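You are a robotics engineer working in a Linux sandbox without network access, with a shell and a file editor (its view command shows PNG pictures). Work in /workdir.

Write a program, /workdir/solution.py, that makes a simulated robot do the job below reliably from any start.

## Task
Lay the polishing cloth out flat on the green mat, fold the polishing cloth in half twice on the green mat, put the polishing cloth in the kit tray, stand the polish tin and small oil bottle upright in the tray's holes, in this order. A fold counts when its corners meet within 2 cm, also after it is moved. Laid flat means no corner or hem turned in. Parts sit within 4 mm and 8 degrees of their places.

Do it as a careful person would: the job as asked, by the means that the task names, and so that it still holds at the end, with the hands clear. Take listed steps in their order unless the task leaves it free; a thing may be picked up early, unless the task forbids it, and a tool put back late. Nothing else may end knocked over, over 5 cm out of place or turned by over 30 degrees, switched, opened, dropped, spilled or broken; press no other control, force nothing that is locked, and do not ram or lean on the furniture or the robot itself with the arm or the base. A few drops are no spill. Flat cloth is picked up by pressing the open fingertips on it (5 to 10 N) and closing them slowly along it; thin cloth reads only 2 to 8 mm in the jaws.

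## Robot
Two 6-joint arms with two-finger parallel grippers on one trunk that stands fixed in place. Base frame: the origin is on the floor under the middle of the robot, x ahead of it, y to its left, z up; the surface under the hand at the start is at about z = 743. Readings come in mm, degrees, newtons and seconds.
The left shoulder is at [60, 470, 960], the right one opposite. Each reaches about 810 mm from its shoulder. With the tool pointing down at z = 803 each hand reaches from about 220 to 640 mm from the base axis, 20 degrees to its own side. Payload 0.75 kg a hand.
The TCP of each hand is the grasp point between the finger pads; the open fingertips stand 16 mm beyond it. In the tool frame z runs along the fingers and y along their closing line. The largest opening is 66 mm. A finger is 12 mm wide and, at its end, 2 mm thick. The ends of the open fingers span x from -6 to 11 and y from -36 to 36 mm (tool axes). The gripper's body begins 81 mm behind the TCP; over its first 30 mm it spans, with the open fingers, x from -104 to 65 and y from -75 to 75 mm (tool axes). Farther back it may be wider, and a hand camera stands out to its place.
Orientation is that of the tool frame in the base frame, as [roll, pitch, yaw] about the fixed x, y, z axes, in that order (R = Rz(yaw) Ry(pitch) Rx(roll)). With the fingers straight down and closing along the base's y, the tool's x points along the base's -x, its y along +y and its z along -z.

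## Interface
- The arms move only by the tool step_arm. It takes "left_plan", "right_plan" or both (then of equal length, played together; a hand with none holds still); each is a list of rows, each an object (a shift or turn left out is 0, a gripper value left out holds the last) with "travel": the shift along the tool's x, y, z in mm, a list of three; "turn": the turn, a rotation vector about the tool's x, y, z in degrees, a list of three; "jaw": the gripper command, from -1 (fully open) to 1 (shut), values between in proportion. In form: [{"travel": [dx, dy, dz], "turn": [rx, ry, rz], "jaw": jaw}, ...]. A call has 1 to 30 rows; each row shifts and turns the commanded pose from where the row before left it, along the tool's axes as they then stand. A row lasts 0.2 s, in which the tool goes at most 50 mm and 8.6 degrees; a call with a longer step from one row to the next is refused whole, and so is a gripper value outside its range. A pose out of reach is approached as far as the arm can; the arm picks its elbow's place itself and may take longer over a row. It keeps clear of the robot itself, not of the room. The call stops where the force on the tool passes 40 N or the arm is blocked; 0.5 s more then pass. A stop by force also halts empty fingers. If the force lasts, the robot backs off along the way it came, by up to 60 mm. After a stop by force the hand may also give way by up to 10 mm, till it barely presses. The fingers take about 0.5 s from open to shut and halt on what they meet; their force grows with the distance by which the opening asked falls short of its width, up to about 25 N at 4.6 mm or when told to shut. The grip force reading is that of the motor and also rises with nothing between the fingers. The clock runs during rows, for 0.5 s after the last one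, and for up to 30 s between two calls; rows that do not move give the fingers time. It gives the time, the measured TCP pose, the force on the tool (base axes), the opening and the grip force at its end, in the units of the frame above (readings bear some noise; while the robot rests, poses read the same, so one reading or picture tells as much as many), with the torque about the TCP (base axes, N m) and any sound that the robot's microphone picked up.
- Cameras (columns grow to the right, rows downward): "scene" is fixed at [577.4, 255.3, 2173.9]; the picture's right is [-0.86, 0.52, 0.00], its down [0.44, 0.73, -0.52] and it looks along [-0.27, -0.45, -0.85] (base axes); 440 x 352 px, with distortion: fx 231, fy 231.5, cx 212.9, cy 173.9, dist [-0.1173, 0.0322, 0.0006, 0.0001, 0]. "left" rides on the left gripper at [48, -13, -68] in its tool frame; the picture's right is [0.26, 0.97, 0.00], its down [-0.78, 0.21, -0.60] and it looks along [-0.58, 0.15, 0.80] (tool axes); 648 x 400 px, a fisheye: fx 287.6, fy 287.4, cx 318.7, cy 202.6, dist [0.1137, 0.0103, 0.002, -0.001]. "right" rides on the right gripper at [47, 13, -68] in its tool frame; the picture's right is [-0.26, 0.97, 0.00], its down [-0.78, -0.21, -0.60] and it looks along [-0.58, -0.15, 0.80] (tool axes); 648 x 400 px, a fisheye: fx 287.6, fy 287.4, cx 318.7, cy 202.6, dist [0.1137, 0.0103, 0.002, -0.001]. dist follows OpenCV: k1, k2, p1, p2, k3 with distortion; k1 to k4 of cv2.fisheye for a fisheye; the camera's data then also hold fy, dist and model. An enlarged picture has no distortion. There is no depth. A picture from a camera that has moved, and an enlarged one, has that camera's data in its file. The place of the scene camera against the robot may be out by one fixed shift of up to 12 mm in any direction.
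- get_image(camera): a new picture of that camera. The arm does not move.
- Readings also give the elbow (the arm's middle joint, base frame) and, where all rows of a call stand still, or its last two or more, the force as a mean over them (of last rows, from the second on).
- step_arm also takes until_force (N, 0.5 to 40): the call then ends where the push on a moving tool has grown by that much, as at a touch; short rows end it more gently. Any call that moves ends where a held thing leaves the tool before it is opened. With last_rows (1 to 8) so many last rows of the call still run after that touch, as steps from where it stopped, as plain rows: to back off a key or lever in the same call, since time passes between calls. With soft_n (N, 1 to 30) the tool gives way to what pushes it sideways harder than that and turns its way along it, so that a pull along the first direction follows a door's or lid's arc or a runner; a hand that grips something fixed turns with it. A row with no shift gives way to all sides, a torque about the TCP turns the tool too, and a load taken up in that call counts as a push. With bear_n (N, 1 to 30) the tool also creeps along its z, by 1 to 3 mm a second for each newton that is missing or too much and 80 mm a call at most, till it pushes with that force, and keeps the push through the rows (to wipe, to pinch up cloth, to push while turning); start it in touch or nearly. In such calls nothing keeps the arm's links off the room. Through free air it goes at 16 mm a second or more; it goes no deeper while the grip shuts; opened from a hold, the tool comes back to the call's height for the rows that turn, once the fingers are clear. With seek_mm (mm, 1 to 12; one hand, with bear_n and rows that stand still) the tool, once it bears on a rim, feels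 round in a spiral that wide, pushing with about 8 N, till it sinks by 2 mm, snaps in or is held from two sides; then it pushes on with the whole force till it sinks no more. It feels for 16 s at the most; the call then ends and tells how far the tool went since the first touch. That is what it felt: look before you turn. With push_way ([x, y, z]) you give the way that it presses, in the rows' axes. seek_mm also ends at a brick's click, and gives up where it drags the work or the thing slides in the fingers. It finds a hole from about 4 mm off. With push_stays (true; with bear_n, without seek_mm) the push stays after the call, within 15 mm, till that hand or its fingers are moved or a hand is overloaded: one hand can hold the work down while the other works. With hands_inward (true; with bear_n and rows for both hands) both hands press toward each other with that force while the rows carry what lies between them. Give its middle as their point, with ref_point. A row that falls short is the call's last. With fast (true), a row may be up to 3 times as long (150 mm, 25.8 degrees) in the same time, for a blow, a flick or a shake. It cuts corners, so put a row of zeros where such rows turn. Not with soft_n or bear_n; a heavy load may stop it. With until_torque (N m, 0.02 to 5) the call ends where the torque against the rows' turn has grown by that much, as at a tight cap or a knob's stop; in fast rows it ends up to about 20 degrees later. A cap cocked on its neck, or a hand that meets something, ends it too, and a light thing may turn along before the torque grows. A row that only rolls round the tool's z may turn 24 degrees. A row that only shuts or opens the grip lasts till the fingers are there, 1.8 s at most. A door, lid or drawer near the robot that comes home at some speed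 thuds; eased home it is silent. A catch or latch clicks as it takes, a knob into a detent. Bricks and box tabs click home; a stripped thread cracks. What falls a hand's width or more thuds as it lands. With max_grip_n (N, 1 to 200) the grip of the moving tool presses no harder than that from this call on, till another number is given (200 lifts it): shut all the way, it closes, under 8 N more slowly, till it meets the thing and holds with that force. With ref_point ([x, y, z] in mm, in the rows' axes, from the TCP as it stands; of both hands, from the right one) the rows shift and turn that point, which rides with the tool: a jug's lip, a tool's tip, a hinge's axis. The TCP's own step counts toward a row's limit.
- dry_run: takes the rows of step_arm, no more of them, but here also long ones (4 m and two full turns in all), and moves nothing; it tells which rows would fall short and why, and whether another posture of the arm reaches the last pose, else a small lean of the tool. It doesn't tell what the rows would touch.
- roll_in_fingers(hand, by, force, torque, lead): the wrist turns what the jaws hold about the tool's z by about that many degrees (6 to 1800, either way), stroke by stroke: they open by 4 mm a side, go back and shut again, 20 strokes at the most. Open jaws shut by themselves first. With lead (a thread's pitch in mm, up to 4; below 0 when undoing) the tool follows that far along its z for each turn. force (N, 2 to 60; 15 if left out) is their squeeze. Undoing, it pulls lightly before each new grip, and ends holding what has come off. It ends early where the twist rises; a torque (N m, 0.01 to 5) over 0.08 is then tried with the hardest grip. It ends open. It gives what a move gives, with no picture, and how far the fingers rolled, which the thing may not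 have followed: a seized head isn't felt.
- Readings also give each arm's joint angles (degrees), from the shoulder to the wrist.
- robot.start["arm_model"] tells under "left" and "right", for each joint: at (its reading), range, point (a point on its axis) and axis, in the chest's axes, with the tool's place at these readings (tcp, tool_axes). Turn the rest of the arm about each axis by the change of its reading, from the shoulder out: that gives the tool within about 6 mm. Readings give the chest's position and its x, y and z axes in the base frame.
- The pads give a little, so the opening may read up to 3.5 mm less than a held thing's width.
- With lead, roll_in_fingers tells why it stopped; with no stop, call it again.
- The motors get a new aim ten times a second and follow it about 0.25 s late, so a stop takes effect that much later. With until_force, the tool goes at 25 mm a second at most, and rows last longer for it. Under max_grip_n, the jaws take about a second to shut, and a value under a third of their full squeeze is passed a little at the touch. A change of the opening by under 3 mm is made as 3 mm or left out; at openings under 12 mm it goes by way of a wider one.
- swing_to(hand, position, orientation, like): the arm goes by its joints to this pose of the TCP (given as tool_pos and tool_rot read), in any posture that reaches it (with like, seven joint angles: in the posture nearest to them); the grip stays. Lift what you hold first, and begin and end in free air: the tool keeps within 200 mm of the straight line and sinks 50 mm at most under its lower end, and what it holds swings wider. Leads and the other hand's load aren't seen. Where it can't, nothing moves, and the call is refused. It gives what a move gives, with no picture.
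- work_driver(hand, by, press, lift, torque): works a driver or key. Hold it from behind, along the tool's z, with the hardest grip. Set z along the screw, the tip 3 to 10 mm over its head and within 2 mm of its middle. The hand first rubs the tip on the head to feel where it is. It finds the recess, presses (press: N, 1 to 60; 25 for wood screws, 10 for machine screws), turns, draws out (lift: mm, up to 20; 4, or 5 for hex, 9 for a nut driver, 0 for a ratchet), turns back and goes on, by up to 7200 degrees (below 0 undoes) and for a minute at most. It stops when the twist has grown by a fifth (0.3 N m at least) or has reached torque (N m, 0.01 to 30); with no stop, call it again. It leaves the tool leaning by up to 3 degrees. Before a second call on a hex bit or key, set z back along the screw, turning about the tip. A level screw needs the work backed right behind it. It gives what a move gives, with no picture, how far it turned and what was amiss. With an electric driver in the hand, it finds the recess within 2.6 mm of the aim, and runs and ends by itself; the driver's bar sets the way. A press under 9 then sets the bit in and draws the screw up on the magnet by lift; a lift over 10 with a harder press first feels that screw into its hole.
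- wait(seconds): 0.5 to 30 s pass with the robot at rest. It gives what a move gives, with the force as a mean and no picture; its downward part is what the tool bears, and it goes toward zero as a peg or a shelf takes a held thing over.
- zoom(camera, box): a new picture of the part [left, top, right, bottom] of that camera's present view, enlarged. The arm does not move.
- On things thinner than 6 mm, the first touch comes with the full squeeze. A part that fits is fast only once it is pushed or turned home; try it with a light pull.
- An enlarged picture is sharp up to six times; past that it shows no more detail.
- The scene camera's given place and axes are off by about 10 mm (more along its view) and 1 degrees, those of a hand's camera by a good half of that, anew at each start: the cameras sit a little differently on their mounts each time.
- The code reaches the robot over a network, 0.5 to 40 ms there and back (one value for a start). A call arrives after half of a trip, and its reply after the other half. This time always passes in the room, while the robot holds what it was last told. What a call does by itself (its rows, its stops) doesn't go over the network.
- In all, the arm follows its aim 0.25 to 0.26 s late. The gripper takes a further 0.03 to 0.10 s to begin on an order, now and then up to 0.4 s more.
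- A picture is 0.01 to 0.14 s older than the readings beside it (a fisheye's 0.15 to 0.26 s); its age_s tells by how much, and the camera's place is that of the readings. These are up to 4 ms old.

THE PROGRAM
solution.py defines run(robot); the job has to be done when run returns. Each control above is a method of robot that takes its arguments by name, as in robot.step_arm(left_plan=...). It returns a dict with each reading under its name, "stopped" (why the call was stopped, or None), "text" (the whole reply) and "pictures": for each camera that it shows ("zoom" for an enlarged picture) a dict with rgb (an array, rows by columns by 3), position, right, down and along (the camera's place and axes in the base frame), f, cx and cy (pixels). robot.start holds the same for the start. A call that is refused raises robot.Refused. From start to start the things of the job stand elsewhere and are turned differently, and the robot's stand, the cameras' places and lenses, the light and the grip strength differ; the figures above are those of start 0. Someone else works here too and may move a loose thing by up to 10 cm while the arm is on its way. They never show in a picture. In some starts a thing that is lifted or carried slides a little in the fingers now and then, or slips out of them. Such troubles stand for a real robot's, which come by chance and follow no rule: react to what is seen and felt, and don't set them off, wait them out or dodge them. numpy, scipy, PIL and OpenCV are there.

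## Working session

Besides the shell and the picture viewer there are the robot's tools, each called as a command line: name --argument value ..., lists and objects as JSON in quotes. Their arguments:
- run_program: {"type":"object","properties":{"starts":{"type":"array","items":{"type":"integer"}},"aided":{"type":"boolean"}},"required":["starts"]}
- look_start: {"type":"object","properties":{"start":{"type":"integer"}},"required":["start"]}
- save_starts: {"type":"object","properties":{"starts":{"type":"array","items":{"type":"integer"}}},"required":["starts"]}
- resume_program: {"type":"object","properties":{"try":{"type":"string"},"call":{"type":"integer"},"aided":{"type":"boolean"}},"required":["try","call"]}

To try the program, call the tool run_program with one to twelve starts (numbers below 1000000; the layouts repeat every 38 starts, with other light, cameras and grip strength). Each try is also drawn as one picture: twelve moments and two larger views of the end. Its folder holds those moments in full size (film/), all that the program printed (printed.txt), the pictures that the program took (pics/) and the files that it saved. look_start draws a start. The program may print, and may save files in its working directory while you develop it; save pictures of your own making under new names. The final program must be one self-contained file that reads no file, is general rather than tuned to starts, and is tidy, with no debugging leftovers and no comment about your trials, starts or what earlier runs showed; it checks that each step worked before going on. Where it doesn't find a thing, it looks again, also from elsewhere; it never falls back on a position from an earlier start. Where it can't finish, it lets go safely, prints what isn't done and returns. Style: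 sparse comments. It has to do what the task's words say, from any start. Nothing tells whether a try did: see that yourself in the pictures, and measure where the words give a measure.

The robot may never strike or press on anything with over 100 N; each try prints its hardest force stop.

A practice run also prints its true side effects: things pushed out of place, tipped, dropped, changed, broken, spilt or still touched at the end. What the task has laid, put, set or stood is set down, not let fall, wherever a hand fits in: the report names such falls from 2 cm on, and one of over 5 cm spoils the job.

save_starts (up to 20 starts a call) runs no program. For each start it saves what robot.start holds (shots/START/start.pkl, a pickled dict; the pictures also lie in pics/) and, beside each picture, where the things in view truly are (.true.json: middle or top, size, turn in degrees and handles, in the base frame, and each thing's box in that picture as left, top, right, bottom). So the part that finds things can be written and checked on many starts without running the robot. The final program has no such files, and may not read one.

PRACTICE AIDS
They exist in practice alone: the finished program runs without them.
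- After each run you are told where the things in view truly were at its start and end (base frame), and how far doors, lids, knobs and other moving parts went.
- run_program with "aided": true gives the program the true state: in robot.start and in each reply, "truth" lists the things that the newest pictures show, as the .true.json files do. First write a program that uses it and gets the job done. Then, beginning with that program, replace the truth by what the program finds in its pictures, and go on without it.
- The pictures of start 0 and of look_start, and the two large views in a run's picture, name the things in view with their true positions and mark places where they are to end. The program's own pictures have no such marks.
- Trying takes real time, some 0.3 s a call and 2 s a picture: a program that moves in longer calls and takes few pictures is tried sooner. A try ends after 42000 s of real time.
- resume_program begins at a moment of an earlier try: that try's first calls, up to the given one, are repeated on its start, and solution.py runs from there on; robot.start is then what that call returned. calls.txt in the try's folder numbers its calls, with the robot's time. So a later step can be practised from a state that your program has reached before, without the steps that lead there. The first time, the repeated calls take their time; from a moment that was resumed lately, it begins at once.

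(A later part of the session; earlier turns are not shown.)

run_program --starts '[120,121,122,123,124,125,126,127,128,129]' --aided true

```text
start 120: the program ran to its end; ended at 1341 s after 872 calls; force stops 0; side effects: none; picture: runs/172_start120/film.png
truly, at the start (base frame, mm): polishing cloth middle [494.0, 169.0, 757.0], its own corners [[416.0, 234.0, 744.0], [474.0, 151.0, 744.0], [638.0, 131.0, 747.0], [410.0, 172.0, 744.0]], 25% lying open; green mat top [443.0, 131.0, 743.0], turned -90.0 degrees; kit tray top [364.0, -254.0, 745.0], turned -90.0 degrees; polish tin middle [304.0, 443.0, 754.0], turned -39.0 degrees; small oil bottle middle [390.0, 459.0, 777.0], turned -9.0 degrees; kit tray middle [403.0, -254.0, 755.0], turned -90.0 degrees
truly, at the end (base frame, mm): polishing cloth middle [383.0, -242.0, 750.0], its own corners [[312.0, -157.0, 750.0], [306.0, -169.0, 751.0], [306.0, -159.0, 759.0], [316.0, -156.0, 750.0]], 26% lying open; green mat top [443.0, 131.0, 743.0], turned -90.0 degrees; kit tray top [371.0, -251.0, 745.0], turned -92.0 degrees; polish tin middle [524.0, -183.0, 770.0], turned -110.0 degrees; small oil bottle middle [390.0, 459.0, 777.0], turned -9.0 degrees; kit tray middle [410.0, -252.0, 755.0], turned -92.0 degrees; teal dowel middle [352.0, -599.0, 783.0], turned -90.0 degrees; teal dowel middle [390.0, -599.0, 783.0], turned -90.0 degrees; teal dowel middle [428.0, -599.0, 783.0], turned -90.0 degrees; teal dowel middle [466.0, -599.0, 783.0], turned -90.0 degrees; dowel holder middle [428.0, -599.0, 751.0], turned -90.0 degrees; teal dowel middle [504.0, -599.0, 783.0], turned -90.0 degrees
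Stopped: the polish tin is out of reach. Not done: stand the polish tin in its hole; stand the small oil bottle in its hole.

start 121: the program ran to its end; ended at 657 s after 439 calls; force stops 0; side effects: none; picture: runs/172_start121/film.png
truly, at the start (base frame, mm): polishing cloth middle [419.0, -140.0, 759.0], its own corners [[383.0, -40.0, 744.0], [418.0, -135.0, 744.0], [520.0, -235.0, 744.0], [349.0, -121.0, 744.0]], 27% lying open; green mat top [393.0, -69.0, 743.0], turned -90.0 degrees; kit tray top [314.0, -454.0, 745.0], turned -90.0 degrees; polish tin middle [251.0, 242.0, 754.0], turned 137.0 degrees; small oil bottle middle [504.0, 246.0, 777.0], turned 69.0 degrees; kit tray middle [353.0, -454.0, 755.0], turned -90.0 degrees
truly, at the end (base frame, mm): polishing cloth middle [328.0, -468.0, 749.0], its own corners [[431.0, -424.0, 749.0], [427.0, -432.0, 746.0], [431.0, -424.0, 746.0], [426.0, -418.0, 748.0]], 26% lying open; green mat top [393.0, -69.0, 743.0], turned -90.0 degrees; kit tray top [325.0, -465.0, 745.0], turned -102.0 degrees; polish tin middle [488.0, -427.0, 770.0], turned 171.0 degrees; small oil bottle middle [454.0, -578.0, 793.0], turned -38.0 degrees; kit tray middle [363.0, -474.0, 755.0], turned -102.0 degrees; four-slot shelf middle [383.0, 630.0, 746.0], turned -90.0 degrees; sample fob middle [554.0, 569.0, 760.0], turned -90.0 degrees; three-slot shelf middle [473.0, 630.0, 746.0], turned -90.0 degrees; yellow sample disc middle [602.0, 581.0, 773.0], turned -90.0 degrees; red sample disc middle [602.0, 639.0, 773.0], turned -90.0 degrees; sample holder middle [578.0, 640.0, 748.0], turned -90.0 degrees

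start 122: the program ran to its end; ended at 1366 s after 859 calls; force stops 0; side effects: none; picture: runs/172_start122/film.png
truly, at the start (base frame, mm): polishing cloth middle [484.0, -50.0, 760.0], its own corners [[455.0, 39.0, 744.0], [505.0, -62.0, 744.0], [557.0, -161.0, 744.0], [366.0, -62.0, 744.0]], 26% lying open; green mat top [443.0, 31.0, 743.0], turned -90.0 degrees; kit tray top [364.0, -354.0, 745.0], turned -90.0 degrees; polish tin middle [623.0, 334.0, 754.0], turned 159.0 degrees; small oil bottle middle [382.0, 341.0, 777.0], turned 97.0 degrees; kit tray middle [403.0, -354.0, 755.0], turned -90.0 degrees
truly, at the end (base frame, mm): polishing cloth middle [377.0, -32.0, 749.0], its own corners [[259.0, 148.0, 750.0], [523.0, 36.0, 744.0], [540.0, -71.0, 749.0], [245.0, -130.0, 744.0]], 64% lying open; green mat top [443.0, 31.0, 743.0], turned -90.0 degrees; kit tray top [364.0, -354.0, 745.0], turned -90.0 degrees; polish tin middle [623.0, 334.0, 754.0], turned 159.0 degrees; small oil bottle middle [382.0, 341.0, 777.0], turned 97.0 degrees; kit tray middle [403.0, -354.0, 755.0], turned -90.0 degrees; teal dowel middle [352.0, -699.0, 783.0], turned -90.0 degrees; teal dowel middle [390.0, -699.0, 783.0], turned -90.0 degrees; teal dowel middle [428.0, -699.0, 783.0], turned -90.0 degrees; teal dowel middle [466.0, -699.0, 783.0], turned -90.0 degrees; dowel holder middle [428.0, -699.0, 751.0], turned -90.0 degrees; teal dowel middle [504.0, -699.0, 783.0], turned -90.0 degrees; four-slot shelf middle [433.0, 730.0, 746.0], turned -90.0 degrees
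Stopped: enough. Not done: fold the polishing cloth and put it in the tray; stand the polish tin in its hole; stand the small oil bottle in its hole.

start 123: the program ran to its end; ended at 669 s after 431 calls; force stops 0; side effects: none; picture: runs/172_start123/film.png
truly, at the start (base frame, mm): polishing cloth middle [453.0, 56.0, 759.0], its own corners [[372.0, 121.0, 744.0], [456.0, 43.0, 744.0], [599.0, 23.0, 753.0], [383.0, 73.0, 768.0]], 25% lying open; green mat top [443.0, 31.0, 743.0], turned -90.0 degrees; kit tray top [364.0, -354.0, 745.0], turned -90.0 degrees; polish tin middle [422.0, 354.0, 754.0], turned -35.0 degrees; small oil bottle middle [260.0, 338.0, 777.0], turned 52.0 degrees; kit tray middle [403.0, -354.0, 755.0], turned -90.0 degrees
truly, at the end (base frame, mm): polishing cloth middle [383.0, -351.0, 749.0], its own corners [[321.0, -259.0, 747.0], [322.0, -259.0, 751.0], [317.0, -259.0, 753.0], [318.0, -267.0, 746.0]], 26% lying open; green mat top [443.0, 31.0, 743.0], turned -90.0 degrees; kit tray top [368.0, -357.0, 745.0], turned -91.0 degrees; polish tin middle [520.0, -286.0, 770.0], turned -110.0 degrees; small oil bottle middle [518.0, -441.0, 793.0], turned -27.0 degrees; kit tray middle [407.0, -357.0, 755.0], turned -91.0 degrees; teal dowel middle [352.0, -699.0, 783.0], turned -90.0 degrees; teal dowel middle [390.0, -699.0, 783.0], turned -90.0 degrees; teal dowel middle [428.0, -699.0, 783.0], turned -90.0 degrees; teal dowel middle [466.0, -699.0, 783.0], turned -90.0 degrees; dowel holder middle [428.0, -699.0, 751.0], turned -90.0 degrees; teal dowel middle [504.0, -699.0, 783.0], turned -90.0 degrees; four-slot shelf middle [433.0, 730.0, 746.0], turned -90.0 degrees

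start 124: the program ran to its end; ended at 1155 s after 731 calls; force stops 0; side effects: none; picture: runs/172_start124/film.png
truly, at the start (base frame, mm): polishing cloth middle [373.0, -40.0, 757.0], its own corners [[345.0, 59.0, 753.0], [378.0, -47.0, 744.0], [452.0, -190.0, 747.0], [308.0, 12.0, 744.0]], 27% lying open; green mat top [393.0, -19.0, 743.0], turned -90.0 degrees; kit tray top [314.0, -404.0, 745.0], turned -90.0 degrees; polish tin middle [247.0, 307.0, 754.0], turned 86.0 degrees; small oil bottle middle [528.0, 299.0, 777.0], turned 171.0 degrees; kit tray middle [353.0, -404.0, 755.0], turned -90.0 degrees
truly, at the end (base frame, mm): polishing cloth middle [365.0, -613.0, 749.0], its own corners [[475.0, -585.0, 749.0], [470.0, -583.0, 747.0], [469.0, -593.0, 746.0], [467.0, -586.0, 760.0]], 26% lying open; green mat top [393.0, -19.0, 743.0], turned -90.0 degrees; kit tray top [362.0, -611.0, 745.0], turned -112.0 degrees; polish tin middle [528.0, -600.0, 770.0], turned 142.0 degrees; small oil bottle middle [470.0, -744.0, 793.0], turned 67.0 degrees; kit tray middle [398.0, -626.0, 755.0], turned -112.0 degrees; sample fob middle [554.0, 619.0, 760.0], turned -90.0 degrees; four-slot shelf middle [383.0, 680.0, 746.0], turned -90.0 degrees; three-slot shelf middle [473.0, 680.0, 746.0], turned -90.0 degrees; yellow sample disc middle [602.0, 631.0, 773.0], turned -90.0 degrees; sample fob middle [554.0, 666.0, 760.0], turned -90.0 degrees; teal dowel middle [297.0, -755.0, 783.0], turned -107.0 degrees; teal dowel middle [334.0, -766.0, 783.0], turned -107.0 degrees
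Stopped: the small oil bottle is out of reach. Not done: stand the small oil bottle in its hole.

start 125: the program ran to its end; ended at 718 s after 468 calls; force stops 0; side effects: care cloth is still touched; picture: runs/172_start125/film.png
truly, at the start (base frame, mm): polishing cloth middle [401.0, -47.0, 757.0], its own corners [[327.0, 48.0, 744.0], [412.0, -49.0, 744.0], [512.0, -138.0, 744.0], [331.0, -58.0, 744.0]], 27% lying open; green mat top [393.0, 31.0, 743.0], turned -90.0 degrees; kit tray top [314.0, -354.0, 745.0], turned -90.0 degrees; polish tin middle [355.0, 324.0, 754.0], turned 81.0 degrees; small oil bottle middle [434.0, 327.0, 777.0], turned 94.0 degrees; kit tray middle [353.0, -354.0, 755.0], turned -90.0 degrees
truly, at the end (base frame, mm): polishing cloth middle [387.0, -285.0, 817.0], its own corners [[369.0, -292.0, 746.0], [365.0, -391.0, 977.0], [538.0, -367.0, 741.0], [423.0, -153.0, 746.0]], 51% lying open; green mat top [393.0, 31.0, 743.0], turned -90.0 degrees; kit tray top [314.0, -354.0, 745.0], turned -90.0 degrees; polish tin middle [355.0, 324.0, 754.0], turned 81.0 degrees; small oil bottle middle [434.0, 327.0, 777.0], turned 94.0 degrees; kit tray middle [353.0, -354.0, 755.0], turned -90.0 degrees; teal dowel middle [340.0, -699.0, 783.0], turned -90.0 degrees; teal dowel middle [378.0, -699.0, 783.0], turned -90.0 degrees; teal dowel middle [302.0, -699.0, 783.0], turned -90.0 degrees; teal dowel middle [416.0, -699.0, 783.0], turned -90.0 degrees; teal dowel middle [454.0, -699.0, 783.0], turned -90.0 degrees; dowel holder middle [378.0, -699.0, 751.0], turned -90.0 degrees; four-slot shelf middle [383.0, 730.0, 746.0], turned -90.0 degrees
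Stopped: no clear way for the arms. Not done: fold the polishing cloth and put it in the tray; stand the polish tin in its hole; stand the small oil bottle in its hole.

start 126: the program ran to its end; ended at 1325 s after 831 calls; force stops 0; side effects: none; picture: runs/172_start126/film.png
truly, at the start (base frame, mm): polishing cloth middle [404.0, 44.0, 758.0], its own corners [[326.0, 115.0, 744.0], [419.0, 52.0, 744.0], [518.0, -32.0, 744.0], [330.0, 56.0, 744.0]], 25% lying open; green mat top [443.0, 31.0, 743.0], turned -90.0 degrees; kit tray top [364.0, -354.0, 745.0], turned -90.0 degrees; polish tin middle [287.0, 343.0, 754.0], turned -78.0 degrees; small oil bottle middle [356.0, 351.0, 777.0], turned 80.0 degrees; kit tray middle [403.0, -354.0, 755.0], turned -90.0 degrees
truly, at the end (base frame, mm): polishing cloth middle [378.0, -356.0, 750.0], its own corners [[311.0, -268.0, 747.0], [315.0, -265.0, 746.0], [307.0, -269.0, 751.0], [306.0, -278.0, 749.0]], 26% lying open; green mat top [443.0, 31.0, 743.0], turned -90.0 degrees; kit tray top [369.0, -354.0, 745.0], turned -91.0 degrees; polish tin middle [521.0, -284.0, 770.0], turned -120.0 degrees; small oil bottle middle [518.0, -439.0, 793.0], turned -8.0 degrees; kit tray middle [408.0, -355.0, 755.0], turned -91.0 degrees; teal dowel middle [352.0, -699.0, 783.0], turned -90.0 degrees; teal dowel middle [390.0, -699.0, 783.0], turned -90.0 degrees; teal dowel middle [428.0, -699.0, 783.0], turned -90.0 degrees; teal dowel middle [466.0, -699.0, 783.0], turned -90.0 degrees; dowel holder middle [428.0, -699.0, 751.0], turned -90.0 degrees; teal dowel middle [504.0, -699.0, 783.0], turned -90.0 degrees; four-slot shelf middle [433.0, 730.0, 746.0], turned -90.0 degrees

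start 127: the program ran to its end; ended at 1470 s after 912 calls; force stops 0; side effects: none; picture: runs/172_start127/film.png
truly, at the start (base frame, mm): polishing cloth middle [407.0, -146.0, 760.0], its own corners [[326.0, -82.0, 744.0], [421.0, -142.0, 744.0], [540.0, -179.0, 744.0], [332.0, -149.0, 744.0]], 22% lying open; green mat top [393.0, -69.0, 743.0], turned -90.0 degrees; kit tray top [314.0, -454.0, 745.0], turned -90.0 degrees; polish tin middle [275.0, 218.0, 754.0], turned -99.0 degrees; small oil bottle middle [470.0, 241.0, 777.0], turned -6.0 degrees; kit tray middle [353.0, -454.0, 755.0], turned -90.0 degrees; teak offcut middle [768.0, -429.0, 751.0], turned -102.0 degrees
truly, at the end (base frame, mm): polishing cloth middle [450.0, -33.0, 748.0], its own corners [[550.0, -88.0, 747.0], [529.0, -103.0, 750.0], [550.0, -80.0, 750.0], [549.0, -74.0, 749.0]], 27% lying open; green mat top [393.0, -69.0, 743.0], turned -90.0 degrees; kit tray top [314.0, -454.0, 745.0], turned -90.0 degrees; polish tin middle [275.0, 218.0, 754.0], turned -99.0 degrees; small oil bottle middle [470.0, 241.0, 777.0], turned -6.0 degrees; kit tray middle [353.0, -454.0, 755.0], turned -90.0 degrees; four-slot shelf middle [383.0, 630.0, 746.0], turned -90.0 degrees; sample fob middle [554.0, 569.0, 760.0], turned -90.0 degrees; three-slot shelf middle [473.0, 630.0, 746.0], turned -90.0 degrees; yellow sample disc middle [602.0, 581.0, 773.0], turned -90.0 degrees; sample fob middle [554.0, 616.0, 760.0], turned -90.0 degrees; red sample disc middle [602.0, 639.0, 773.0], turned -90.0 degrees; sample holder middle [578.0, 640.0, 748.0], turned -90.0 degrees
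Stopped: enough. Not done: fold the polishing cloth and put it in the tray; stand the polish tin in its hole; stand the small oil bottle in its hole.

start 128: the program ran to its end; ended at 1379 s after 876 calls; force stops 0; side effects: none; picture: runs/172_start128/film.png
truly, at the start (base frame, mm): polishing cloth middle [422.0, -79.0, 758.0], its own corners [[333.0, -19.0, 744.0], [397.0, -102.0, 744.0], [575.0, -129.0, 744.0], [355.0, -93.0, 744.0]], 25% lying open; green mat top [393.0, -19.0, 743.0], turned -90.0 degrees; kit tray top [314.0, -404.0, 745.0], turned -90.0 degrees; polish tin middle [271.0, 295.0, 754.0], turned -60.0 degrees; small oil bottle middle [562.0, 282.0, 777.0], turned 4.0 degrees; kit tray middle [353.0, -404.0, 755.0], turned -90.0 degrees
truly, at the end (base frame, mm): polishing cloth middle [423.0, -18.0, 745.0], its own corners [[585.0, 142.0, 744.0], [576.0, -174.0, 751.0], [259.0, -175.0, 744.0], [265.0, 131.0, 758.0]], 97% lying open; green mat top [393.0, -19.0, 743.0], turned -90.0 degrees; kit tray top [314.0, -404.0, 745.0], turned -90.0 degrees; polish tin middle [271.0, 295.0, 754.0], turned -60.0 degrees; small oil bottle middle [562.0, 282.0, 777.0], turned 4.0 degrees; kit tray middle [353.0, -404.0, 755.0], turned -90.0 degrees; four-slot shelf middle [383.0, 680.0, 746.0], turned -90.0 degrees; three-slot shelf middle [473.0, 680.0, 746.0], turned -90.0 degrees; yellow sample disc middle [602.0, 631.0, 773.0], turned -90.0 degrees; sample fob middle [554.0, 667.0, 760.0], turned -90.0 degrees; teal dowel middle [340.0, -749.0, 783.0], turned -90.0 degrees; teal dowel middle [378.0, -749.0, 783.0], turned -90.0 degrees; teal dowel middle [302.0, -749.0, 783.0], turned -90.0 degrees; teal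 dowel middle [416.0, -749.0, 783.0], turned -90.0 degrees
Stopped: enough. Not done: fold the polishing cloth and put it in the tray; stand the polish tin in its hole; stand the small oil bottle in its hole.

start 129: the program ran to its end; ended at 1509 s after 914 calls; force stops 0; side effects: none; picture: runs/172_start129/film.png
truly, at the start (base frame, mm): polishing cloth middle [359.0, -53.0, 759.0], its own corners [[310.0, 44.0, 744.0], [345.0, -56.0, 744.0], [479.0, -162.0, 762.0], [290.0, -12.0, 744.0]], 23% lying open; green mat top [393.0, 31.0, 743.0], turned -90.0 degrees; kit tray top [314.0, -354.0, 745.0], turned -90.0 degrees; polish tin middle [385.0, 322.0, 754.0], turned 93.0 degrees; small oil bottle middle [468.0, 334.0, 777.0], turned 93.0 degrees; kit tray middle [353.0, -354.0, 755.0], turned -90.0 degrees
truly, at the end (base frame, mm): polishing cloth middle [420.0, 35.0, 745.0], its own corners [[259.0, -125.0, 750.0], [283.0, 183.0, 761.0], [580.0, 199.0, 744.0], [579.0, -121.0, 745.0]], 97% lying open; green mat top [393.0, 31.0, 743.0], turned -90.0 degrees; kit tray top [314.0, -354.0, 745.0], turned -90.0 degrees; polish tin middle [385.0, 322.0, 754.0], turned 93.0 degrees; small oil bottle middle [468.0, 334.0, 777.0], turned 93.0 degrees; kit tray middle [353.0, -354.0, 755.0], turned -90.0 degrees; teal dowel middle [340.0, -699.0, 783.0], turned -90.0 degrees; teal dowel middle [378.0, -699.0, 783.0], turned -90.0 degrees; teal dowel middle [302.0, -699.0, 783.0], turned -90.0 degrees; teal dowel middle [416.0, -699.0, 783.0], turned -90.0 degrees; teal dowel middle [454.0, -699.0, 783.0], turned -90.0 degrees; dowel holder middle [378.0, -699.0, 751.0], turned -90.0 degrees; four-slot shelf middle [383.0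, 730.0, 746.0], turned -90.0 degrees
Stopped: enough. Not done: fold the polishing cloth and put it in the tray; stand the polish tin in its hole; stand the small oil bottle in its hole.
```

```bash
cd /workdir/dev; python3 t157.py 172
```

```text
172_120 flat@160 n2 u0.66 S5 (14 V9)@185 P[-15 8 13 -7|4 -3 -2 0|2 2]M28 (102 V39)@221 
   flat@488 n6 u0.93 S8 (15 V15)@517 P[-18 5 7 6|10 -10 -2 1|9 11]M31 (27 V27)@553 
   flat@682 n3 u0.81 S7 (19 V19)@711 P[-21 7 9 4|3 -3 -5 5|4 10]M31 (10 V10)@747 T[-9 3 4 1|3 -2 -5 4|7 16]M15 (11 V3)@778 - - - <Stopped: the polish tin is@870> END@870 t1341 r3978
172_121 flat@155 n1 u0.61 S3 (11 V10)@180 P[-12 3 6 4|4 1 -6 1|3 4]M21 (16 V14)@223 T[-8 1 6 2|0 2 -4 2|5 6]M14 (14 V8)@254 - seated - - - seated END@439 t657 r1536
172_122 flat@133 n1 u0.51 S15 (26 V20)@162 
   flat@281 n2 u0.63 S4 (12 V10)@306 P[-12 8 10 -6|9 -7 -7 5|4 7]M27 (25 V25)@341 
   flat@625 n6 u0.59 S10 (16 V16)@654 P[-44 16 21 7|10 -9 -6 5|2 2]M67 (24 V24)@691 
   <Stopped: enough. Not done:@858> END@859 t1366 r4101
172_123 flat@229 n3 u0.85 S16 (14 V14)@254 P[-15 6 6 4|-8 1 0 7|6 7]M25 (11 V10)@293 T[-6 2 2 2|2 -2 -2 2|8 10]M11 (9 V1)@324 - - seated - seated END@431 t669 r1855
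172_124 flat@184 n2 u0.60 S10 (11 V7)@209 P[-15 3 14 -2|11 -2 -7 -2|1 11]M34 (35 V35)@251 
   flat@442 n4 u0.56 S12 (15 V15)@467 P[-7 4 6 -3|3 -3 2 -2|3 15]M16 (11 V11)@508 T[-6 4 3 0|2 -2 4 -4|6 17]M16 (14 V8)@539 - seated - - - - - <Stopped: the small oil bot@731> END@731 t1155 r3132
172_125 flat@196 n2 u0.59 S6 (11 V10)@221 P[0 -59 60 -1|51 -40 -88 76|1 7]M175 (200 V6)@260 
   <the fingers did not take t@465> <Stopped: no clear way for @466> END@468 t718 r2352
172_126 flat@137 n1 u0.61 S6 (9 V7)@162 P[-8 6 10 -7|6 -7 -5 6|15 10]M26 (24 V24)@202 
   flat@393 n3 u0.73 S17 (21 V14)@418 P[-15 8 11 -4|9 -11 -9 12|3 11]M32 (32 V32)@457 
   flat@635 n4 u0.62 S5 (9 V9)@660 P[-11 4 7 0|3 -2 -5 3|1 6]M20 (13 V13)@700 T[-8 2 5 1|4 -2 -5 2|3 8]M16 (13 V3)@731 - seated - seated END@831 t1324 r3788
172_127 flat@136 n1 u0.59 S24 (18 V11)@161 P[-26 -19 37 7|-3 -10 -9 23|5 1]M63 (84 V84)@201 
   flat@355 n3 u0.99 S20 (24 V24)@380 P[-8 -33 48 -6|57 -66 -48 57|2 13]M127 (130 V11)@420 
   flat@837 n7 u0.73 S11 (17 V17)@866 P[-20 5 8 7|10 4 -10 -4|6 7]M35 (31 V31)@906 
   <Stopped: enough. Not done:@911> END@912 t1470 r4260
172_128 flat@141 n1 u0.52 S5 (7 V7)@166 P[-20 15 9 -3|7 -11 3 1|1 11]M40 (39 V19)@206 
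   <the cloth slipped, or an a@230> flat@363 n3 u0.49 S6 (10 V10)@392 P[22 -98 56 21|54 -22 -97 66|3 1]M171 (130 V120)@432 
   flat@644 n4 u1.20 S7 (12 V12)@669 P[-7 7 1 -1|-1 -6 -1 8|1 8]M18 (22 V10)@709 
   <the fingers did not take t@837> <Stopped: enough. Not done:@875> END@876 t1379 r4087
172_129 flat@181 n2 u0.72 S6 (11 V11)@206 P[-10 9 0 0|-1 -6 3 4|3 5]M20 (20 V20)@242 
   <the cloth slipped, or an a@280> <the fingers did not take t@341> flat@471 n3 u0.59 S6 (19 V19)@496 P[-12 5 13 -6|5 -13 8 0|1 2]M26 (54 V17)@533 
   flat@659 n2 u0.51 S10 (16 V16)@684 P[-10 6 8 -4|4 -2 -8 5|5 4]M23 (27 V27)@720 
   <Stopped: enough. Not done:@913> END@914 t1509 r4618
```

```bash
cd /workdir/dev && cat t159.py; python3 t159.py 165 172 | cut -c1-260
```

```text
from off import *
import re
for run in sys.argv[1:]:
  for f in sorted(glob.glob('../runs/%s*/log.txt'%run)):
    name=f.split('/')[2]; S=sends(name); a=None; side=None
    for l in open(f):
        m=re.match(r'\[(\d+) t\d+ r\d+\] (\w+) ?(.*)',l)
        if not m: continue
        if m[2]=='CHECKPOINT' and m[3]=='strip' or m[2]=='RESUMED': a=int(m[1])
        if m[2]=='REC' and m[3].startswith(('packet','end')) and a:
            Q=[d for d in S if a<d['n']<=int(m[1]) and {'scoop','deepen','scoop2','carry'}&set(d['by'])]
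            far=max(Q[:2],key=lambda d:d['T'][0,3])['h']; o=[]
            for h in(far,OTHER[far]):
                q=[d for d in Q if d['h']==h]
                o.append('F%2.0f '%q[0]['F'][2]+' '.join('%.1f%s'%(d['gap'],'*'*bool(d['stop']))+('(%+.0f)'%(d['P']-d['T'])[2,3] if d['by'][-2]=='jaws' and i>3 else '') for i,d in enumerate(q) if d['gap']<20))
            print(name[-3:],m[3][7:23],m[3].split()[-1],'|',' | '.join(o)); a=None
111  -8   1   5   3  M16 | F 3 2.7 2.7 2.7 5.1(-0) 5.1 5.1 4.9 4.6* 4.6 | F 4 4.1 4.1 4.1 5.1(-2) 5.1 5.1 5.1 5.1* 5.1
112 -13  -1  15   0  M33 | F 5 3.2 3.2 3.2 4.9*(+1) 4.9 4.9 4.9 4.0 | F 3 4.2 3.2 3.2 4.8*(+6) 4.8 4.8 4.8 4.8
113  -7   0   7  -1  M15 | F 6 2.5 2.5 2.5 4.1(+1) 4.1 4.1 4.0 4.7 | F 6 4.5 2.7 2.7 5.2(-1) 5.2 5.2 5.2 5.6
115  -3   2   5  -3  M10 | F 5 3.0 2.9 2.9 4.3(-1) 4.3 4.3 4.3 4.6 | F 8 3.6 3.4 3.4 4.8(-3) 4.8 4.8 4.6 4.3
119  -2 -41  36   7  M104 | F 6 4.3 4.3 4.3 5.1(+1) 5.1 5.1 4.7 5.1 | F 6 2.3* 2.3 2.3 4.7(-3) 4.7 4.7 4.7 4.7
120 -15   8  13  -7  M28 | F 4 1.7 1.7 1.7 1.7 1.7(+3) 1.7 1.7 3.4(+0) 3.4 3.1 3.1 3.1 | F 4 3.8 3.8 3.8 4.2(-3) 4.2 4.2 4.0 4.0
120 -18   5   7   6  M31 | F 5 3.6 3.6 3.6 3.6 3.6(+3) 3.6 3.6 4.4(-1) 4.4 4.4 4.4 4.4 | F 6 4.0 2.3 2.3 4.6(-1) 4.6 4.6 4.6 4.6
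120 -21   7   9   4  M31 | F 7 2.5 2.5 2.5 2.5 2.5(+3) 2.5 2.5 4.4(-2) 4.4 4.4 4.2 4.2 | F 6 3.8 3.6 3.6 4.8(-2) 4.8 4.8 4.6 4.8
121 -12   3   6   4  M21 | F 6 2.9 1.8 1.8 2.0 1.8(+4) 1.8 1.8 4.9*(+0) 3.8* 3.8 3.8 4.1 | F 5 4.0 4.0 4.0 5.8*(+5) 5.8* 5.6 5.0 5.0
122 -12   8  10  -6  M27 | F 6 2.9 2.9 2.9 2.9 2.9(+4) 2.9 2.9 4.4(-0) 4.4 4.4 4.4 4.6 | F 6 2.2 2.2 2.2 4.6(-1) 4.6 4.6 4.6 4.8
122 -44  16  21   7  M67 | F 3 3.5 3.3 3.3 3.3 3.3(-1) 3.3 3.3 5.1(-2) 4.8 4.8 4.8 3.7 | F 5 2.2 2.2 2.2 4.6(-1) 4.6 4.4 4.4 4.8
123 -15   6   6   4  M25 | F 8 3.8 3.8 3.8 3.5 3.8(+4) 3.8 3.8 4.6(-1) 4.6 4.6 4.3 4.3 | F 6 4.1 4.1 4.1 5.2(-1) 5.2 4.9 4.9 4.9
124 -15   3  14  -2  M34 | F 4 3.5 3.1 3.1 3.1 3.1(+3) 3.1 3.1 3.5(-2) 5.1 5.1* 5.5 4.7 5.5 | F 6 7.8 3.5 3.5 6.2(-1) 5.5 4.3* 4.3 3.9 4.3
124  -7   4   6  -3  M16 | F 7 2.7 2.7 2.7 2.7 2.7(+3) 2.7 2.7 4.7*(+4) 4.7 4.7 4.7 4.7 | F 5 3.9 3.5 3.5 4.7*(+4) 4.7 4.7 4.7 5.1
125   0 -59  60  -1  M175 | F 3 2.4 2.0 2.0 2.0 2.0(+2) 2.0 2.0 6.8(-0) 6.8 6.8 7.1 7.1 | F 6 3.4 2.0 2.0 3.7(+1) 3.7 3.7 3.7 3.7
126  -8   6  10  -7  M26 | F 6 3.2 3.2 3.2 3.2 3.2(+4) 3.2 3.2 4.8(+1) 4.8 4.8 4.8 4.8 | F 7 2.0 2.0 2.0 4.6(-1) 4.6 4.6 4.6 4.8
126 -15   8  11  -4  M32 | F 4 2.8 2.8 2.8 2.8 2.8(+4) 2.8 2.8 4.4(-0) 4.2 4.2 4.2 4.6 | F 6 2.6 2.2 2.2 5.6(+1) 5.0 4.8 4.8 4.8
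126 -11   4   7   0  M20 | F 6 3.6 3.6 3.6 3.6 3.6(+4) 3.6 3.6 4.4(+0) 4.4 4.4 4.2 4.2 | F 6 8.0 7.8 7.8 6.4(-2) 5.2 5.0 4.8 4.8
127 -26 -19  37   7  M63 | F 6 4.2 3.8 4.2 4.2 3.8(+3) 3.8 3.8 3.8(+1) 3.8 3.8 3.8 4.2 | F 5 1.9 1.9 1.9 4.6(-4) 4.6 4.6 4.6 4.6
127  -8 -33  48  -6  M127 | F 4 3.0 3.0 3.0 3.0 3.0(+3) 3.0 3.0 4.9(-1) 4.6 4.6 4.6 4.9 | F 5 4.6 1.9 1.9 4.2(+1) 4.2 4.2 4.2 4.2
127 -20   5   8   7  M35 | F 6 2.7 1.9 1.9 1.9 1.9(+2) 1.9 1.9 4.6(-2) 4.2 4.2 4.2 4.6 | F 6 4.6 4.2 4.2 6.8(-3) 6.8 6.8 6.5 6.5
128 -20  15   9  -3  M40 | F 6 3.2 3.2 3.2 3.2 3.2(+2) 3.2 3.2 5.7(-2) 3.5 3.8 4.1 4.1 | F 5 2.7 2.4 2.4 4.6(-1) 4.6 4.6 4.6 3.0
128  22 -98  56  21  M171 | F 4 1.9 1.6 1.6 1.6 1.6(+3) 1.6 1.6 4.1(-0) 4.1 4.1 4.1 4.1 | F 3 2.4 2.2 2.2 4.1(-2) 4.1 4.1 4.1 4.3
128  -7   7   1  -1  M18 | F 6 3.0 3.0 3.0 3.0 3.0(+3) 3.0 3.0 5.1(+0) 5.1 5.1 4.9 4.9 | F 4 3.2 3.2 3.2 5.1(-3) 5.1 5.1 5.1 5.1
129 -10   9   0   0  M20 | F 5 3.5 3.1* 3.1 3.5 3.1(+3) 3.1 3.1 3.5(-0) 3.5 5.1 4.7 4.7 | F 4 4.7 2.3 2.3 5.1(-3) 5.1 5.1 5.1 5.1
129 -12   5  13  -6  M26 | F 6 3.9 2.0* 2.0 2.0 2.0(+3) 2.0 2.0 3.9(+1) 3.9 3.9 3.9 3.9 | F 3 6.2 2.3 2.3 4.7(-1) 4.7 4.7 4.7 5.1
129 -10   6   8  -4  M23 | F 6 2.7 2.7* 2.7 2.7 2.7(+3) 2.7 2.7 4.7(+0) 4.7 4.7 4.3 4.7 | F 5 2.3 2.3 2.3 5.1(-2) 5.1 5.1 5.1 5.1
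```

```bash
cd /workdir/dev && awk '/CHECKPOINT packed/{f=1} f' ../runs/172_start120/log.txt | grep -v "look\|jaws" | cut -c1-190 | head -50
```

```text
[778 t1200 r3801] CHECKPOINT packed
[783 t1207 r3807] find ('polish tin', array([-138.6,  312.2,   -3. ]), 0.84, (array([-139.,  312.,   -3.]), array(0)))
[785 t1212 r3810] settle [-0.9  1.5  1.4]
[787 t1213 r3812] find ('polish tin', array([-139.3,  312. ,   -3. ]), 0.83, (array([-139.,  312.,   -3.]), array(0)))
[788 t1214 r3813] settle [0.2 0.2 0.1]
[790 t1217 r3814] grasp ('left', array([ 2.2, -0.3, 16.2]), 54.0, array([-139.7,  312.6,   13.4]), array([1.1, 0.6, 4. ]))
[791 t1219 r3817] STOP step_arm stopped in row 8 (left hand): the held thing left the tool; 
[792 t1220 r3817] carry ('left', False, 45.1, array([-124.7,  200.7,   28.8]), array([1.6, 0.5, 2.5]))
[792 t1220 r3817] set_down ('left', False, 45.1, array([-124.7,  200.7,   28.8]), array([1.6, 0.5, 2.5]))
[797 t1226 r3822] tray [ -39.9 -384.3] 0.0 q0.03
[797 t1226 r3822] find ('polish tin', None, 0.03, (array([-119.,  225.,    0.]), array(0)))
[797 t1226 r3822] seated False
[801 t1229 r3826] find ('polish tin', array([-118.7,  225.6,    0. ]), 0.82, (array([-119.,  225.,    0.]), array(0)))
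[803 t1233 r3829] settle [0.3 0.6 0.8]
[805 t1234 r3830] find ('polish tin', array([-120. ,  225.6,    0. ]), 0.75, (array([-119.,  225.,    0.]), array(0)))
[806 t1235 r3831] settle [ 0.4 -0.4 -0.2]
[808 t1238 r3833] grasp ('left', array([-1.4, -0.3, 16.1]), 54.0, array([-121.3,  226. ,   16.1]), array([1.1, 0.4, 3.3]))
[809 t1243 r3838] carry ('left', True, 54.0, array([ -81.2, -130.5,   25.6]), array([-7.5, 12.2,  1. ]))
[811 t1244 r3839] set_down ('left', True, 54.0, array([ -79.9, -132.7,   16.5]), array([-2.4,  3.9,  1.5]))
[816 t1253 r3846] tray [ -40.6 -383.1] 0.0 q0.21
[816 t1253 r3846] find ('polish tin', None, 0.21, (array([ -80., -134.,    0.]), array(0)))
[816 t1253 r3846] seated False
[824 t1259 r3853] tray [ -39.6 -384.3] -180.0 q0.30
[824 t1259 r3853] tray [ -39.2 -384.3] 0.1 q0.59
[826 t1264 r3856] settle [-1.9 -2.3 -4. ]
[828 t1265 r3857] find ('polish tin', array([ -80.4, -133.9,    0. ]), 0.78, (array([ -80., -134.,    0.]), array(0)))
[831 t1269 r3860] settle [-0.4 -0.3 -0.3]
[833 t1272 r3862] grasp ('right', array([-5. ,  2.9, 11.1]), 53.5, array([ -80.5, -139.5,   11.2]), array([-1.3, -1.4,  2.5]))
[834 t1275 r3868] carry ('right', True, 52.3, array([  76.8, -313.1,   52.4]), array([-9.5, -5.7, -0.5]))
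[836 t1276 r3870] find ('polish tin', array([  72.6, -313. ,   40.9]), 0.46, (array([  84., -308.,   31.]), array(1)))
[836 t1276 r3870] tray [ -39.6 -385.8] 0.1 q0.25
[840 t1281 r3877] settle [2.2 1.1 4.4]
[844 t1285 r3883] find ('polish tin', array([  73.7, -315.9,   36.9]), 0.48, (array([  85., -312.,   27.]), array(0)))
[844 t1285 r3883] tray [ -40.1 -385.6] 0.1 q0.25
[848 t1290 r3891] settle [ 3.3 -1.9  3.6]
[851 t1308 r3925] seek (array([  79.9, -307.1,   44.9]), 'clock: 1308.5\nleft_tool_pos: [348.0, 383.0, 1010.3]\nleft_tool_rot: [178.3, -1.0, 162.5]\nleft_wrist_force: [6.0, -2.8, 1.2]\nleft_
[854 t1310 r3928] find ('polish tin', array([  77.3, -307.3,   30.1]), 0.82, (array([  80., -306.,   27.]), array(3)))
[854 t1310 r3928] tray [ -40.1 -385.4] 0.1 q0.24
[858 t1316 r3937] settle [ 2.1 -3.3 -2.1]
[860 t1329 r3958] STOP step_arm stopped in row 3 (right hand): it sank and bears again, or i
[862 t1331 r3960] seek (array([  65. , -325.6,   31.3]), 'clock: 1330.7\nleft_tool_pos: [348.0, 383.0, 1010.3]\nleft_tool_rot: [178.3, -1.0, 162.5]\nleft_wrist_force: [-0.3, 1.4, 0.2]\nleft_
[863 t1332 r3965] insert ('right', True, 52.1, array([  70.1, -320.9,   29.3]), array([-12. ,  -8.1,  11.8]))
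[870 t1341 r3978] tray [ -35.4 -386.2] 0.1 q0.19
[870 t1341 r3978] find ('polish tin', array([  81.2, -313.9,   13. ]), 0.75, (array([  81., -314.,   13.]), array(0)))
[870 t1341 r3978] seated False
[870 t1341 r3978] PRINT Stopped: the polish tin is out of reach. Not done: stand the polish tin in its hole; stand the small oil bottle in its hole.
[870 t1341 r3978] END
```

```bash
cd /workdir/dev && for s in 121 124; do awk '/seated True/{f=1} f' ../runs/172_start$s/log.txt | grep -v "look\|jaws" | sed 's/array//g; s/small oil //; s/ r[0-9]*\]/]/' | cut -c1-130 | sed -n '9,44p'; echo; done; cat ../src/g_kitsight.py
```

```text
[332 t491] tray [ -39.2 -385.2] -0.1 q0.12
[332 t491] find ('bottle', None, 0.12, (([-31. ,  67. ,  -0.5]), (0)))
[332 t491] seated False
[336 t493] tray [ -40.2 -384.9] -180.0 q0.28
[336 t493] tray [ -37.9 -385. ] -0.2 q0.53
[338 t500] settle [ 0.5 -1.2  0.3]
[340 t501] find ('bottle', ([-30.9,  66.4,   0. ]), 0.51, (([-31. ,  67. ,  -0.5]), (0)))
[343 t505] settle [-1.  -0.6  1.3]
[345 t509] grasp ('right', ([-0.5,  1.8, 27.6]), 29.5, ([-29.7,  65. ,  27.6]), ([0.1, 0.4, 2.2]))
[346 t515] carry ('right', True, 29.5, ([  71.7, -466.7,   67.8]), ([-6.8,  0.3,  0.1]))
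[348 t516] find ('bottle', ([  74. , -467.1,   38.8]), 0.38, (([  73. , -467. ,   38.5]), (4)))
[348 t516] tray [ -36.2 -385.9] -0.2 q0.18
[352 t521] settle [-0.9 -0.9  0.1]
[356 t525] find ('bottle', ([  74.2, -468.3,   42. ]), 0.31, (([  73. , -470. ,   37.5]), (10)))
[356 t525] tray [ -35.9 -385.6] -0.2 q0.17
[357 t526] settle [-0.   0.1  1. ]
[359 t540] STOP step_arm stopped in row 3 (right hand): it sank and bears again, or i
[361 t541] seek (([  74.5, -469.7,   45.4]), 'clock: 540.9\nleft_tool_pos: [353.9, 380.2, 1007.9]\nleft_tool_rot: [-179.9, 1.2, 16
[365 t544] find ('bottle', ([  72.2, -467.6,   28.8]), 0.3, (([  71. , -469. ,   22.5]), (15)))
[365 t544] tray [ -41.3 -385. ] -0.2 q0.11
[366 t546] settle [ 0.  -0.7 -8.6]
[371 t550] find ('bottle', ([  65.4, -467.6,   36.6]), 0.3, (([  65. , -469. ,   30.5]), (12)))
[371 t550] tray [ -40.9 -383.7] -0.2 q0.08
[371 t550] insert ('right', False, 29.5, ([  62.9, -468.9,   59.6]), ([ 0.2,  0.1, -6.8]))
[372 t557] carry ('right', True, 29.5, ([-33. ,  68.9,  41.8]), ([ -6.5, -10.8,   0.9]))
[374 t558] set_down ('right', True, 29.5, ([-29.4,  70.6,  29.8]), ([1.8, 1.2, 1.7]))
[379 t567] tray [ -36.8 -381.2] -0.2 q0.01
[379 t567] find ('bottle', None, 0.01, (([-32. ,  65. ,  -0.5]), (0)))
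[379 t567] seated False
[395 t581] tray [ -48.4 -377.5] 176.1 q0.30
[395 t581] tray [ -48.  -377.6] -3.9 q0.54
[397 t588] settle [-0.   0.9 -0.2]
[399 t589] find ('bottle', ([-32.1,  64.3,   0. ]), 0.48, (([-32. ,  65. ,  -0.5]), (0)))
[400 t590] settle [-0.7  0.9  1.3]
[402 t594] grasp ('right', ([-1.5,  0.5, 26.9]), 29.5, ([-32.4,  63. ,  26.9]), ([0.4, 1.4, 1.8]))
[404 t601] carry ('right', True, 29.5, ([  57.5, -469.3,   62.1]), ([-5.2,  2.8,  0.6]))

[613 t957] tray [ -39.6 -384.9] 0.1 q0.10
[613 t957] find ('bottle', None, 0.1, (([-32. ,  20. ,  -0.5]), (0)))
[613 t957] seated False
[617 t960] tray [ -41.2 -385. ] 179.8 q0.30
[617 t960] tray [ -40.9 -385. ] -0.1 q0.55
[619 t966] settle [ 0.1  0.3 -0.7]
[621 t967] find ('bottle', ([-31.7,  19.5,   0. ]), 0.52, (([-32. ,  20. ,  -0.5]), (0)))
[622 t968] settle [-0.5 -0.4 -0.5]
[624 t972] grasp ('right', ([ 1.1,  1.3, 28.3]), 30.4, ([-30.1,  19.8,  28.3]), ([0.4, 1.3, 1.9]))
[625 t978] carry ('right', True, 30.4, ([  69.7, -467.4,   66.4]), ([-5.6,  0. , -0.3]))
[627 t979] find ('bottle', ([  71.3, -468. ,   36.9]), 0.46, (([  70. , -468. ,   37.5]), (6)))
[627 t979] tray [ -37.1 -380.2] -0.1 q0.08
[627 t979] insert ('right', False, 30.4, ([  69.8, -467.4,   66.4]), ([-5.2,  0.8, -1.1]))
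[628 t986] carry ('right', True, 30.4, ([-29.9,  19.8,  38.4]), ([ 8.2, 12.7, -3.4]))
[630 t988] set_down ('right', True, 30.4, ([-31.3,  19.8,  29.2]), ([0.9, 0. , 4.4]))
[635 t997] tray [ -40.5 -384.3] -0.1 q0.03
[635 t997] find ('bottle', None, 0.03, (([-34. ,  17. ,  -0.5]), (0)))
[635 t997] seated False
[639 t999] tray [ -23.2 -406.9] 172.4 q0.25
[639 t999] tray [ -21.6 -406.7] -7.3 q0.52
[641 t1005] settle [-2.4  1.  -0.5]
[643 t1006] find ('bottle', ([-34.3,  16.7,   0. ]), 0.49, (([-34. ,  17. ,  -0.5]), (0)))
[645 t1009] settle [ 0.1 -0.3  0.6]
[647 t1013] grasp ('right', ([-0.8,  1.8, 25.3]), 30.4, ([-33.2,  15.2,  25.3]), ([0.3, 1.7, 3.7]))
[648 t1019] carry ('right', True, 29.6, ([  80.1, -499.4,   63.6]), ([-7.1,  2.4,  3.2]))
[650 t1020] find ('bottle', ([  84.4, -499.8,   27.3]), 0.52, (([  86. , -501. ,   27.5]), (1)))
[650 t1020] tray [ -21.6 -408.7] -7.3 q0.08
[650 t1020] insert ('right', False, 29.6, ([  80.2, -499.4,   63.6]), ([-6.8,  2.5,  3. ]))
[651 t1026] carry ('right', True, 29.6, ([-25.8,  18.9,  35.6]), ([ -7.3, -11.4,   3.2]))
[653 t1028] set_down ('right', True, 29.6, ([-26.9,  22.4,  35.4]), ([6.3, 5. , 9.7]))
[658 t1038] tray [ -25.6 -401.6] -7.3 q0.02
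[658 t1038] find ('bottle', None, 0.02, (([-25. ,  27. ,  -0.5]), (0)))
[658 t1038] seated False
[666 t1042] tray [  -7.6 -412.6] 169.2 q0.31
[666 t1042] tray [  -7.2 -412.5] -10.8 q0.64
[669 t1050] settle [ 1.7 -1.1  1.1]

# ---------------------------------------------------------------- seeing the kit

BENCH = -3.0
TRAY_TOP = 27.0
TRAY_FLOOR = 2.0
HOLE_DEPTH = 14.0
TRAY_HALF = np.array([155.0, 116.0])
WELL = np.array([-39.0, 0.0, 0.0])
WELL_HALF = np.array([110.0, 110.0])


class Part:
    """A round thing that stands upright, known by the colours along some of its rings."""

    def __init__(self, name, radius, height, grip, hole, play, match, rings):
        self.name, self.radius, self.height, self.grip = name, radius, height, grip
        self.hole, self.play, self.match, self.rings = at(hole, TRAY_TOP), play, match, rings

    def find(self, view, near=None, within=25.0, held=False):
        """The middle of the part's foot, or None."""
        red = np.clip((-view.over_red - 0.25) / 0.6, 0, 1) * (view.over_blue < 0.7)
        brown = np.clip((-view.over_red - 0.12) / 0.25, 0, 1) * np.clip((view.over_red + 1.2) / 0.2, 0, 1)
        grey = np.exp(-(view.over_red ** 2 + (view.over_blue - 0.15) ** 2) / 0.2 ** 2)
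        layers = {"red": red, "brown": brown, "grey": grey}
        layers.update({"not " + colour: 1 - layer for colour, layer in layers.items()})

        def score(feet, _=None):
            facing = bearing(view.pose[:3, 3] - feet)[:, None]
            shares = []
            for colour, rings in self.rings.items():
                z, radius, angle = np.array([(z, radius, side * angle) for z, radius, *arc in rings
                                             for angle in np.arange(*arc, 12) for side in (-1, 1)]).T
                ring = radius[:, None] * heading(facing + angle)
                points = feet[:, None] + np.dstack([ring, np.broadcast_to(z, ring.shape[:2])])
                shares.append(view.sample(layers[colour], points).mean(1))
            return np.prod(shares, 0)

        colour, rings = next(iter(self.rings.items()))
        level = BENCH if near is None else near[2]
        seen = view.ground(np.argwhere(grow(layers[colour] > 0.7, 3))[::3, ::-1], level + rings[0][0])
        cells = np.unique(np.round(seen[norm(seen - view.pose[:3, 3]) < 560, :2] / 12), axis=0)
        cells = np.unique((4 * cells[:, None] + np.argwhere(np.ones((9, 9))) - 4).reshape(-1, 2), axis=0)
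        feet = np.c_[3 * cells, np.where((near is None) & (np.abs(3 * cells) < MAT_HALF).all(1), 0, level)]
        feet = feet if near is None else feet[norm(feet - near) < within]
        if not len(feet):
            return None
        foot, quality = climb(score, feet[np.argmax(score(feet))], [1, 1, 1.5 * held], [1.5, 1, 0.6, 0.4, 0.2])
        return foot if quality > (self.match if near is None else 0.2) else None


# rings by colour: height, radius, and arc to either side of the direction toward the camera
TIN = Part("polish tin", 27.5, 28.0, 17.0, (111.3, 72.5), 2.0, 0.41, {
    "red": [(28, 21, 6, 180), (28, 23, 6, 180), (28, 23.9, 6, 180)],
    "not red": [(28, 24.9, 6, 180), (28, 26, 6, 180)]})
BOTTLE = Part("small oil bottle", 16.0, 75.0, 30.0, (111.3, -82.0), 1.5, 0.28, {
    "brown": [(55, 12.5, 6, 115), (60, 10.8, 6, 100), (48.5, 15.5, 6, 55)],
    "grey": [(75, 8.6, 6, 180), (64.5, 9.2, 6, 75), (45.5, 16, 6, 55), (43, 16, 6, 55)],
    "not grey": [(75, 10.3, 114, 180), (61.5, 9.8, 6, 70)],
    "not brown": [(50, 16.5, 70, 130), (45.5, 16, 6, 60), (64, 9.2, 6, 75)]})
PARTS = (TIN, BOTTLE)


def outside_well(tray, points):
    """How far points lie outside the tray's well; below 0 inside it."""
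    return (np.abs((points - apply(tray, WELL)[:2]) @ tray[:2, :2]) - WELL_HALF).max(-1)


def tray_edges(eye):
    """Points on the tray's edges in its own frame, the way off the wood, and which are its outline."""
    points, normals = [], []
    for centre, half in ((np.zeros(2), TRAY_HALF), (WELL[:2], -WELL_HALF)):
        for normal in np.round(heading(np.arange(4) * 90)):
            points.append(centre + half * (normal + perp(normal) * np.linspace(-0.95, 0.95, 30)[:, None]))
            normals.append(np.tile(normal, (30, 1)))
    for part in (TIN, BOTTLE):
        normals.append(heading(np.arange(30) * 12))
        points.append(part.hole[:2] - (part.radius + part.play) * normals[-1])
    points, normals = np.vstack(points), np.vstack(normals)
    outline = np.arange(len(points)) < 120
    walls = outline & (((eye[:2] - points) * normals).sum(1) > 0)
    return np.c_[points, np.where(walls, BENCH, TRAY_TOP)], np.c_[normals, np.zeros(len(points))], outline


def fit_tray(view, guess, scales, steps):
    """The tray's pose near a guess, and the share of its edges that are seen there."""
    points, normals, outline = tray_edges(apply(np.linalg.inv(guess), view.pose[:3, 3]))

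    def score(moves, step):
        poses = guess @ frame(moves[:, :3], rot_z(moves[:, 3]))
        sides = [(points + side * max(0.7 * step, 0.5) * normals) @ np.swapaxes(poses[:, :3, :3], 1, 2)
                 + poses[:, None, :3, 3] for side in (-1, 1)]
        colour = np.diff([view.sample(view.over_red, side[:, outline]) for side in sides], axis=0)[0]
        shade = -np.diff([view.sample(view.light, side[:, ~outline]) for side in sides], axis=0)[0]
        return np.tanh(np.maximum(np.c_[colour, shade], 0) / 0.2).mean(1)

    move, quality = climb(score, np.zeros(4), scales, steps)
    return guess @ frame(at(move, 0), rot_z(move[3])), quality


def find_tray(view):
    """The tray's pose, with x toward its holes, from a view of all of it; or None."""
    wood = shrink((np.hypot(view.over_red + 0.17, 0.6 * (view.over_blue - 0.36)) < 0.15) & (view.light > 3.9), 1)
    if not wood.any():
        return None
    labels, _ = ndimage.label(grow(wood, 5))
    pixels = np.argwhere(grow(wood & (labels == np.argmax(np.bincount(labels[wood]))), 1))[:, ::-1]
    centre, size, angle = cv2.minAreaRect(view.ground(pixels, TRAY_TOP)[:, :2].astype(np.float32))
    if np.abs(np.sort(size)[::-1] - 2 * TRAY_HALF).max() > 35:
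        return None
    fits = [fit_tray(view, frame(at(centre, 0), rot_z(angle + 90 * (size[1] > size[0]) + turn)),
                     [1, 1, 0, 0.25], [5, 3, 1.5, 0.8, 0.4]) for turn in (0, 180)]
    pose, quality = max(fits, key=lambda fit: fit[1])
    return pose if quality > 0.25 else None
```

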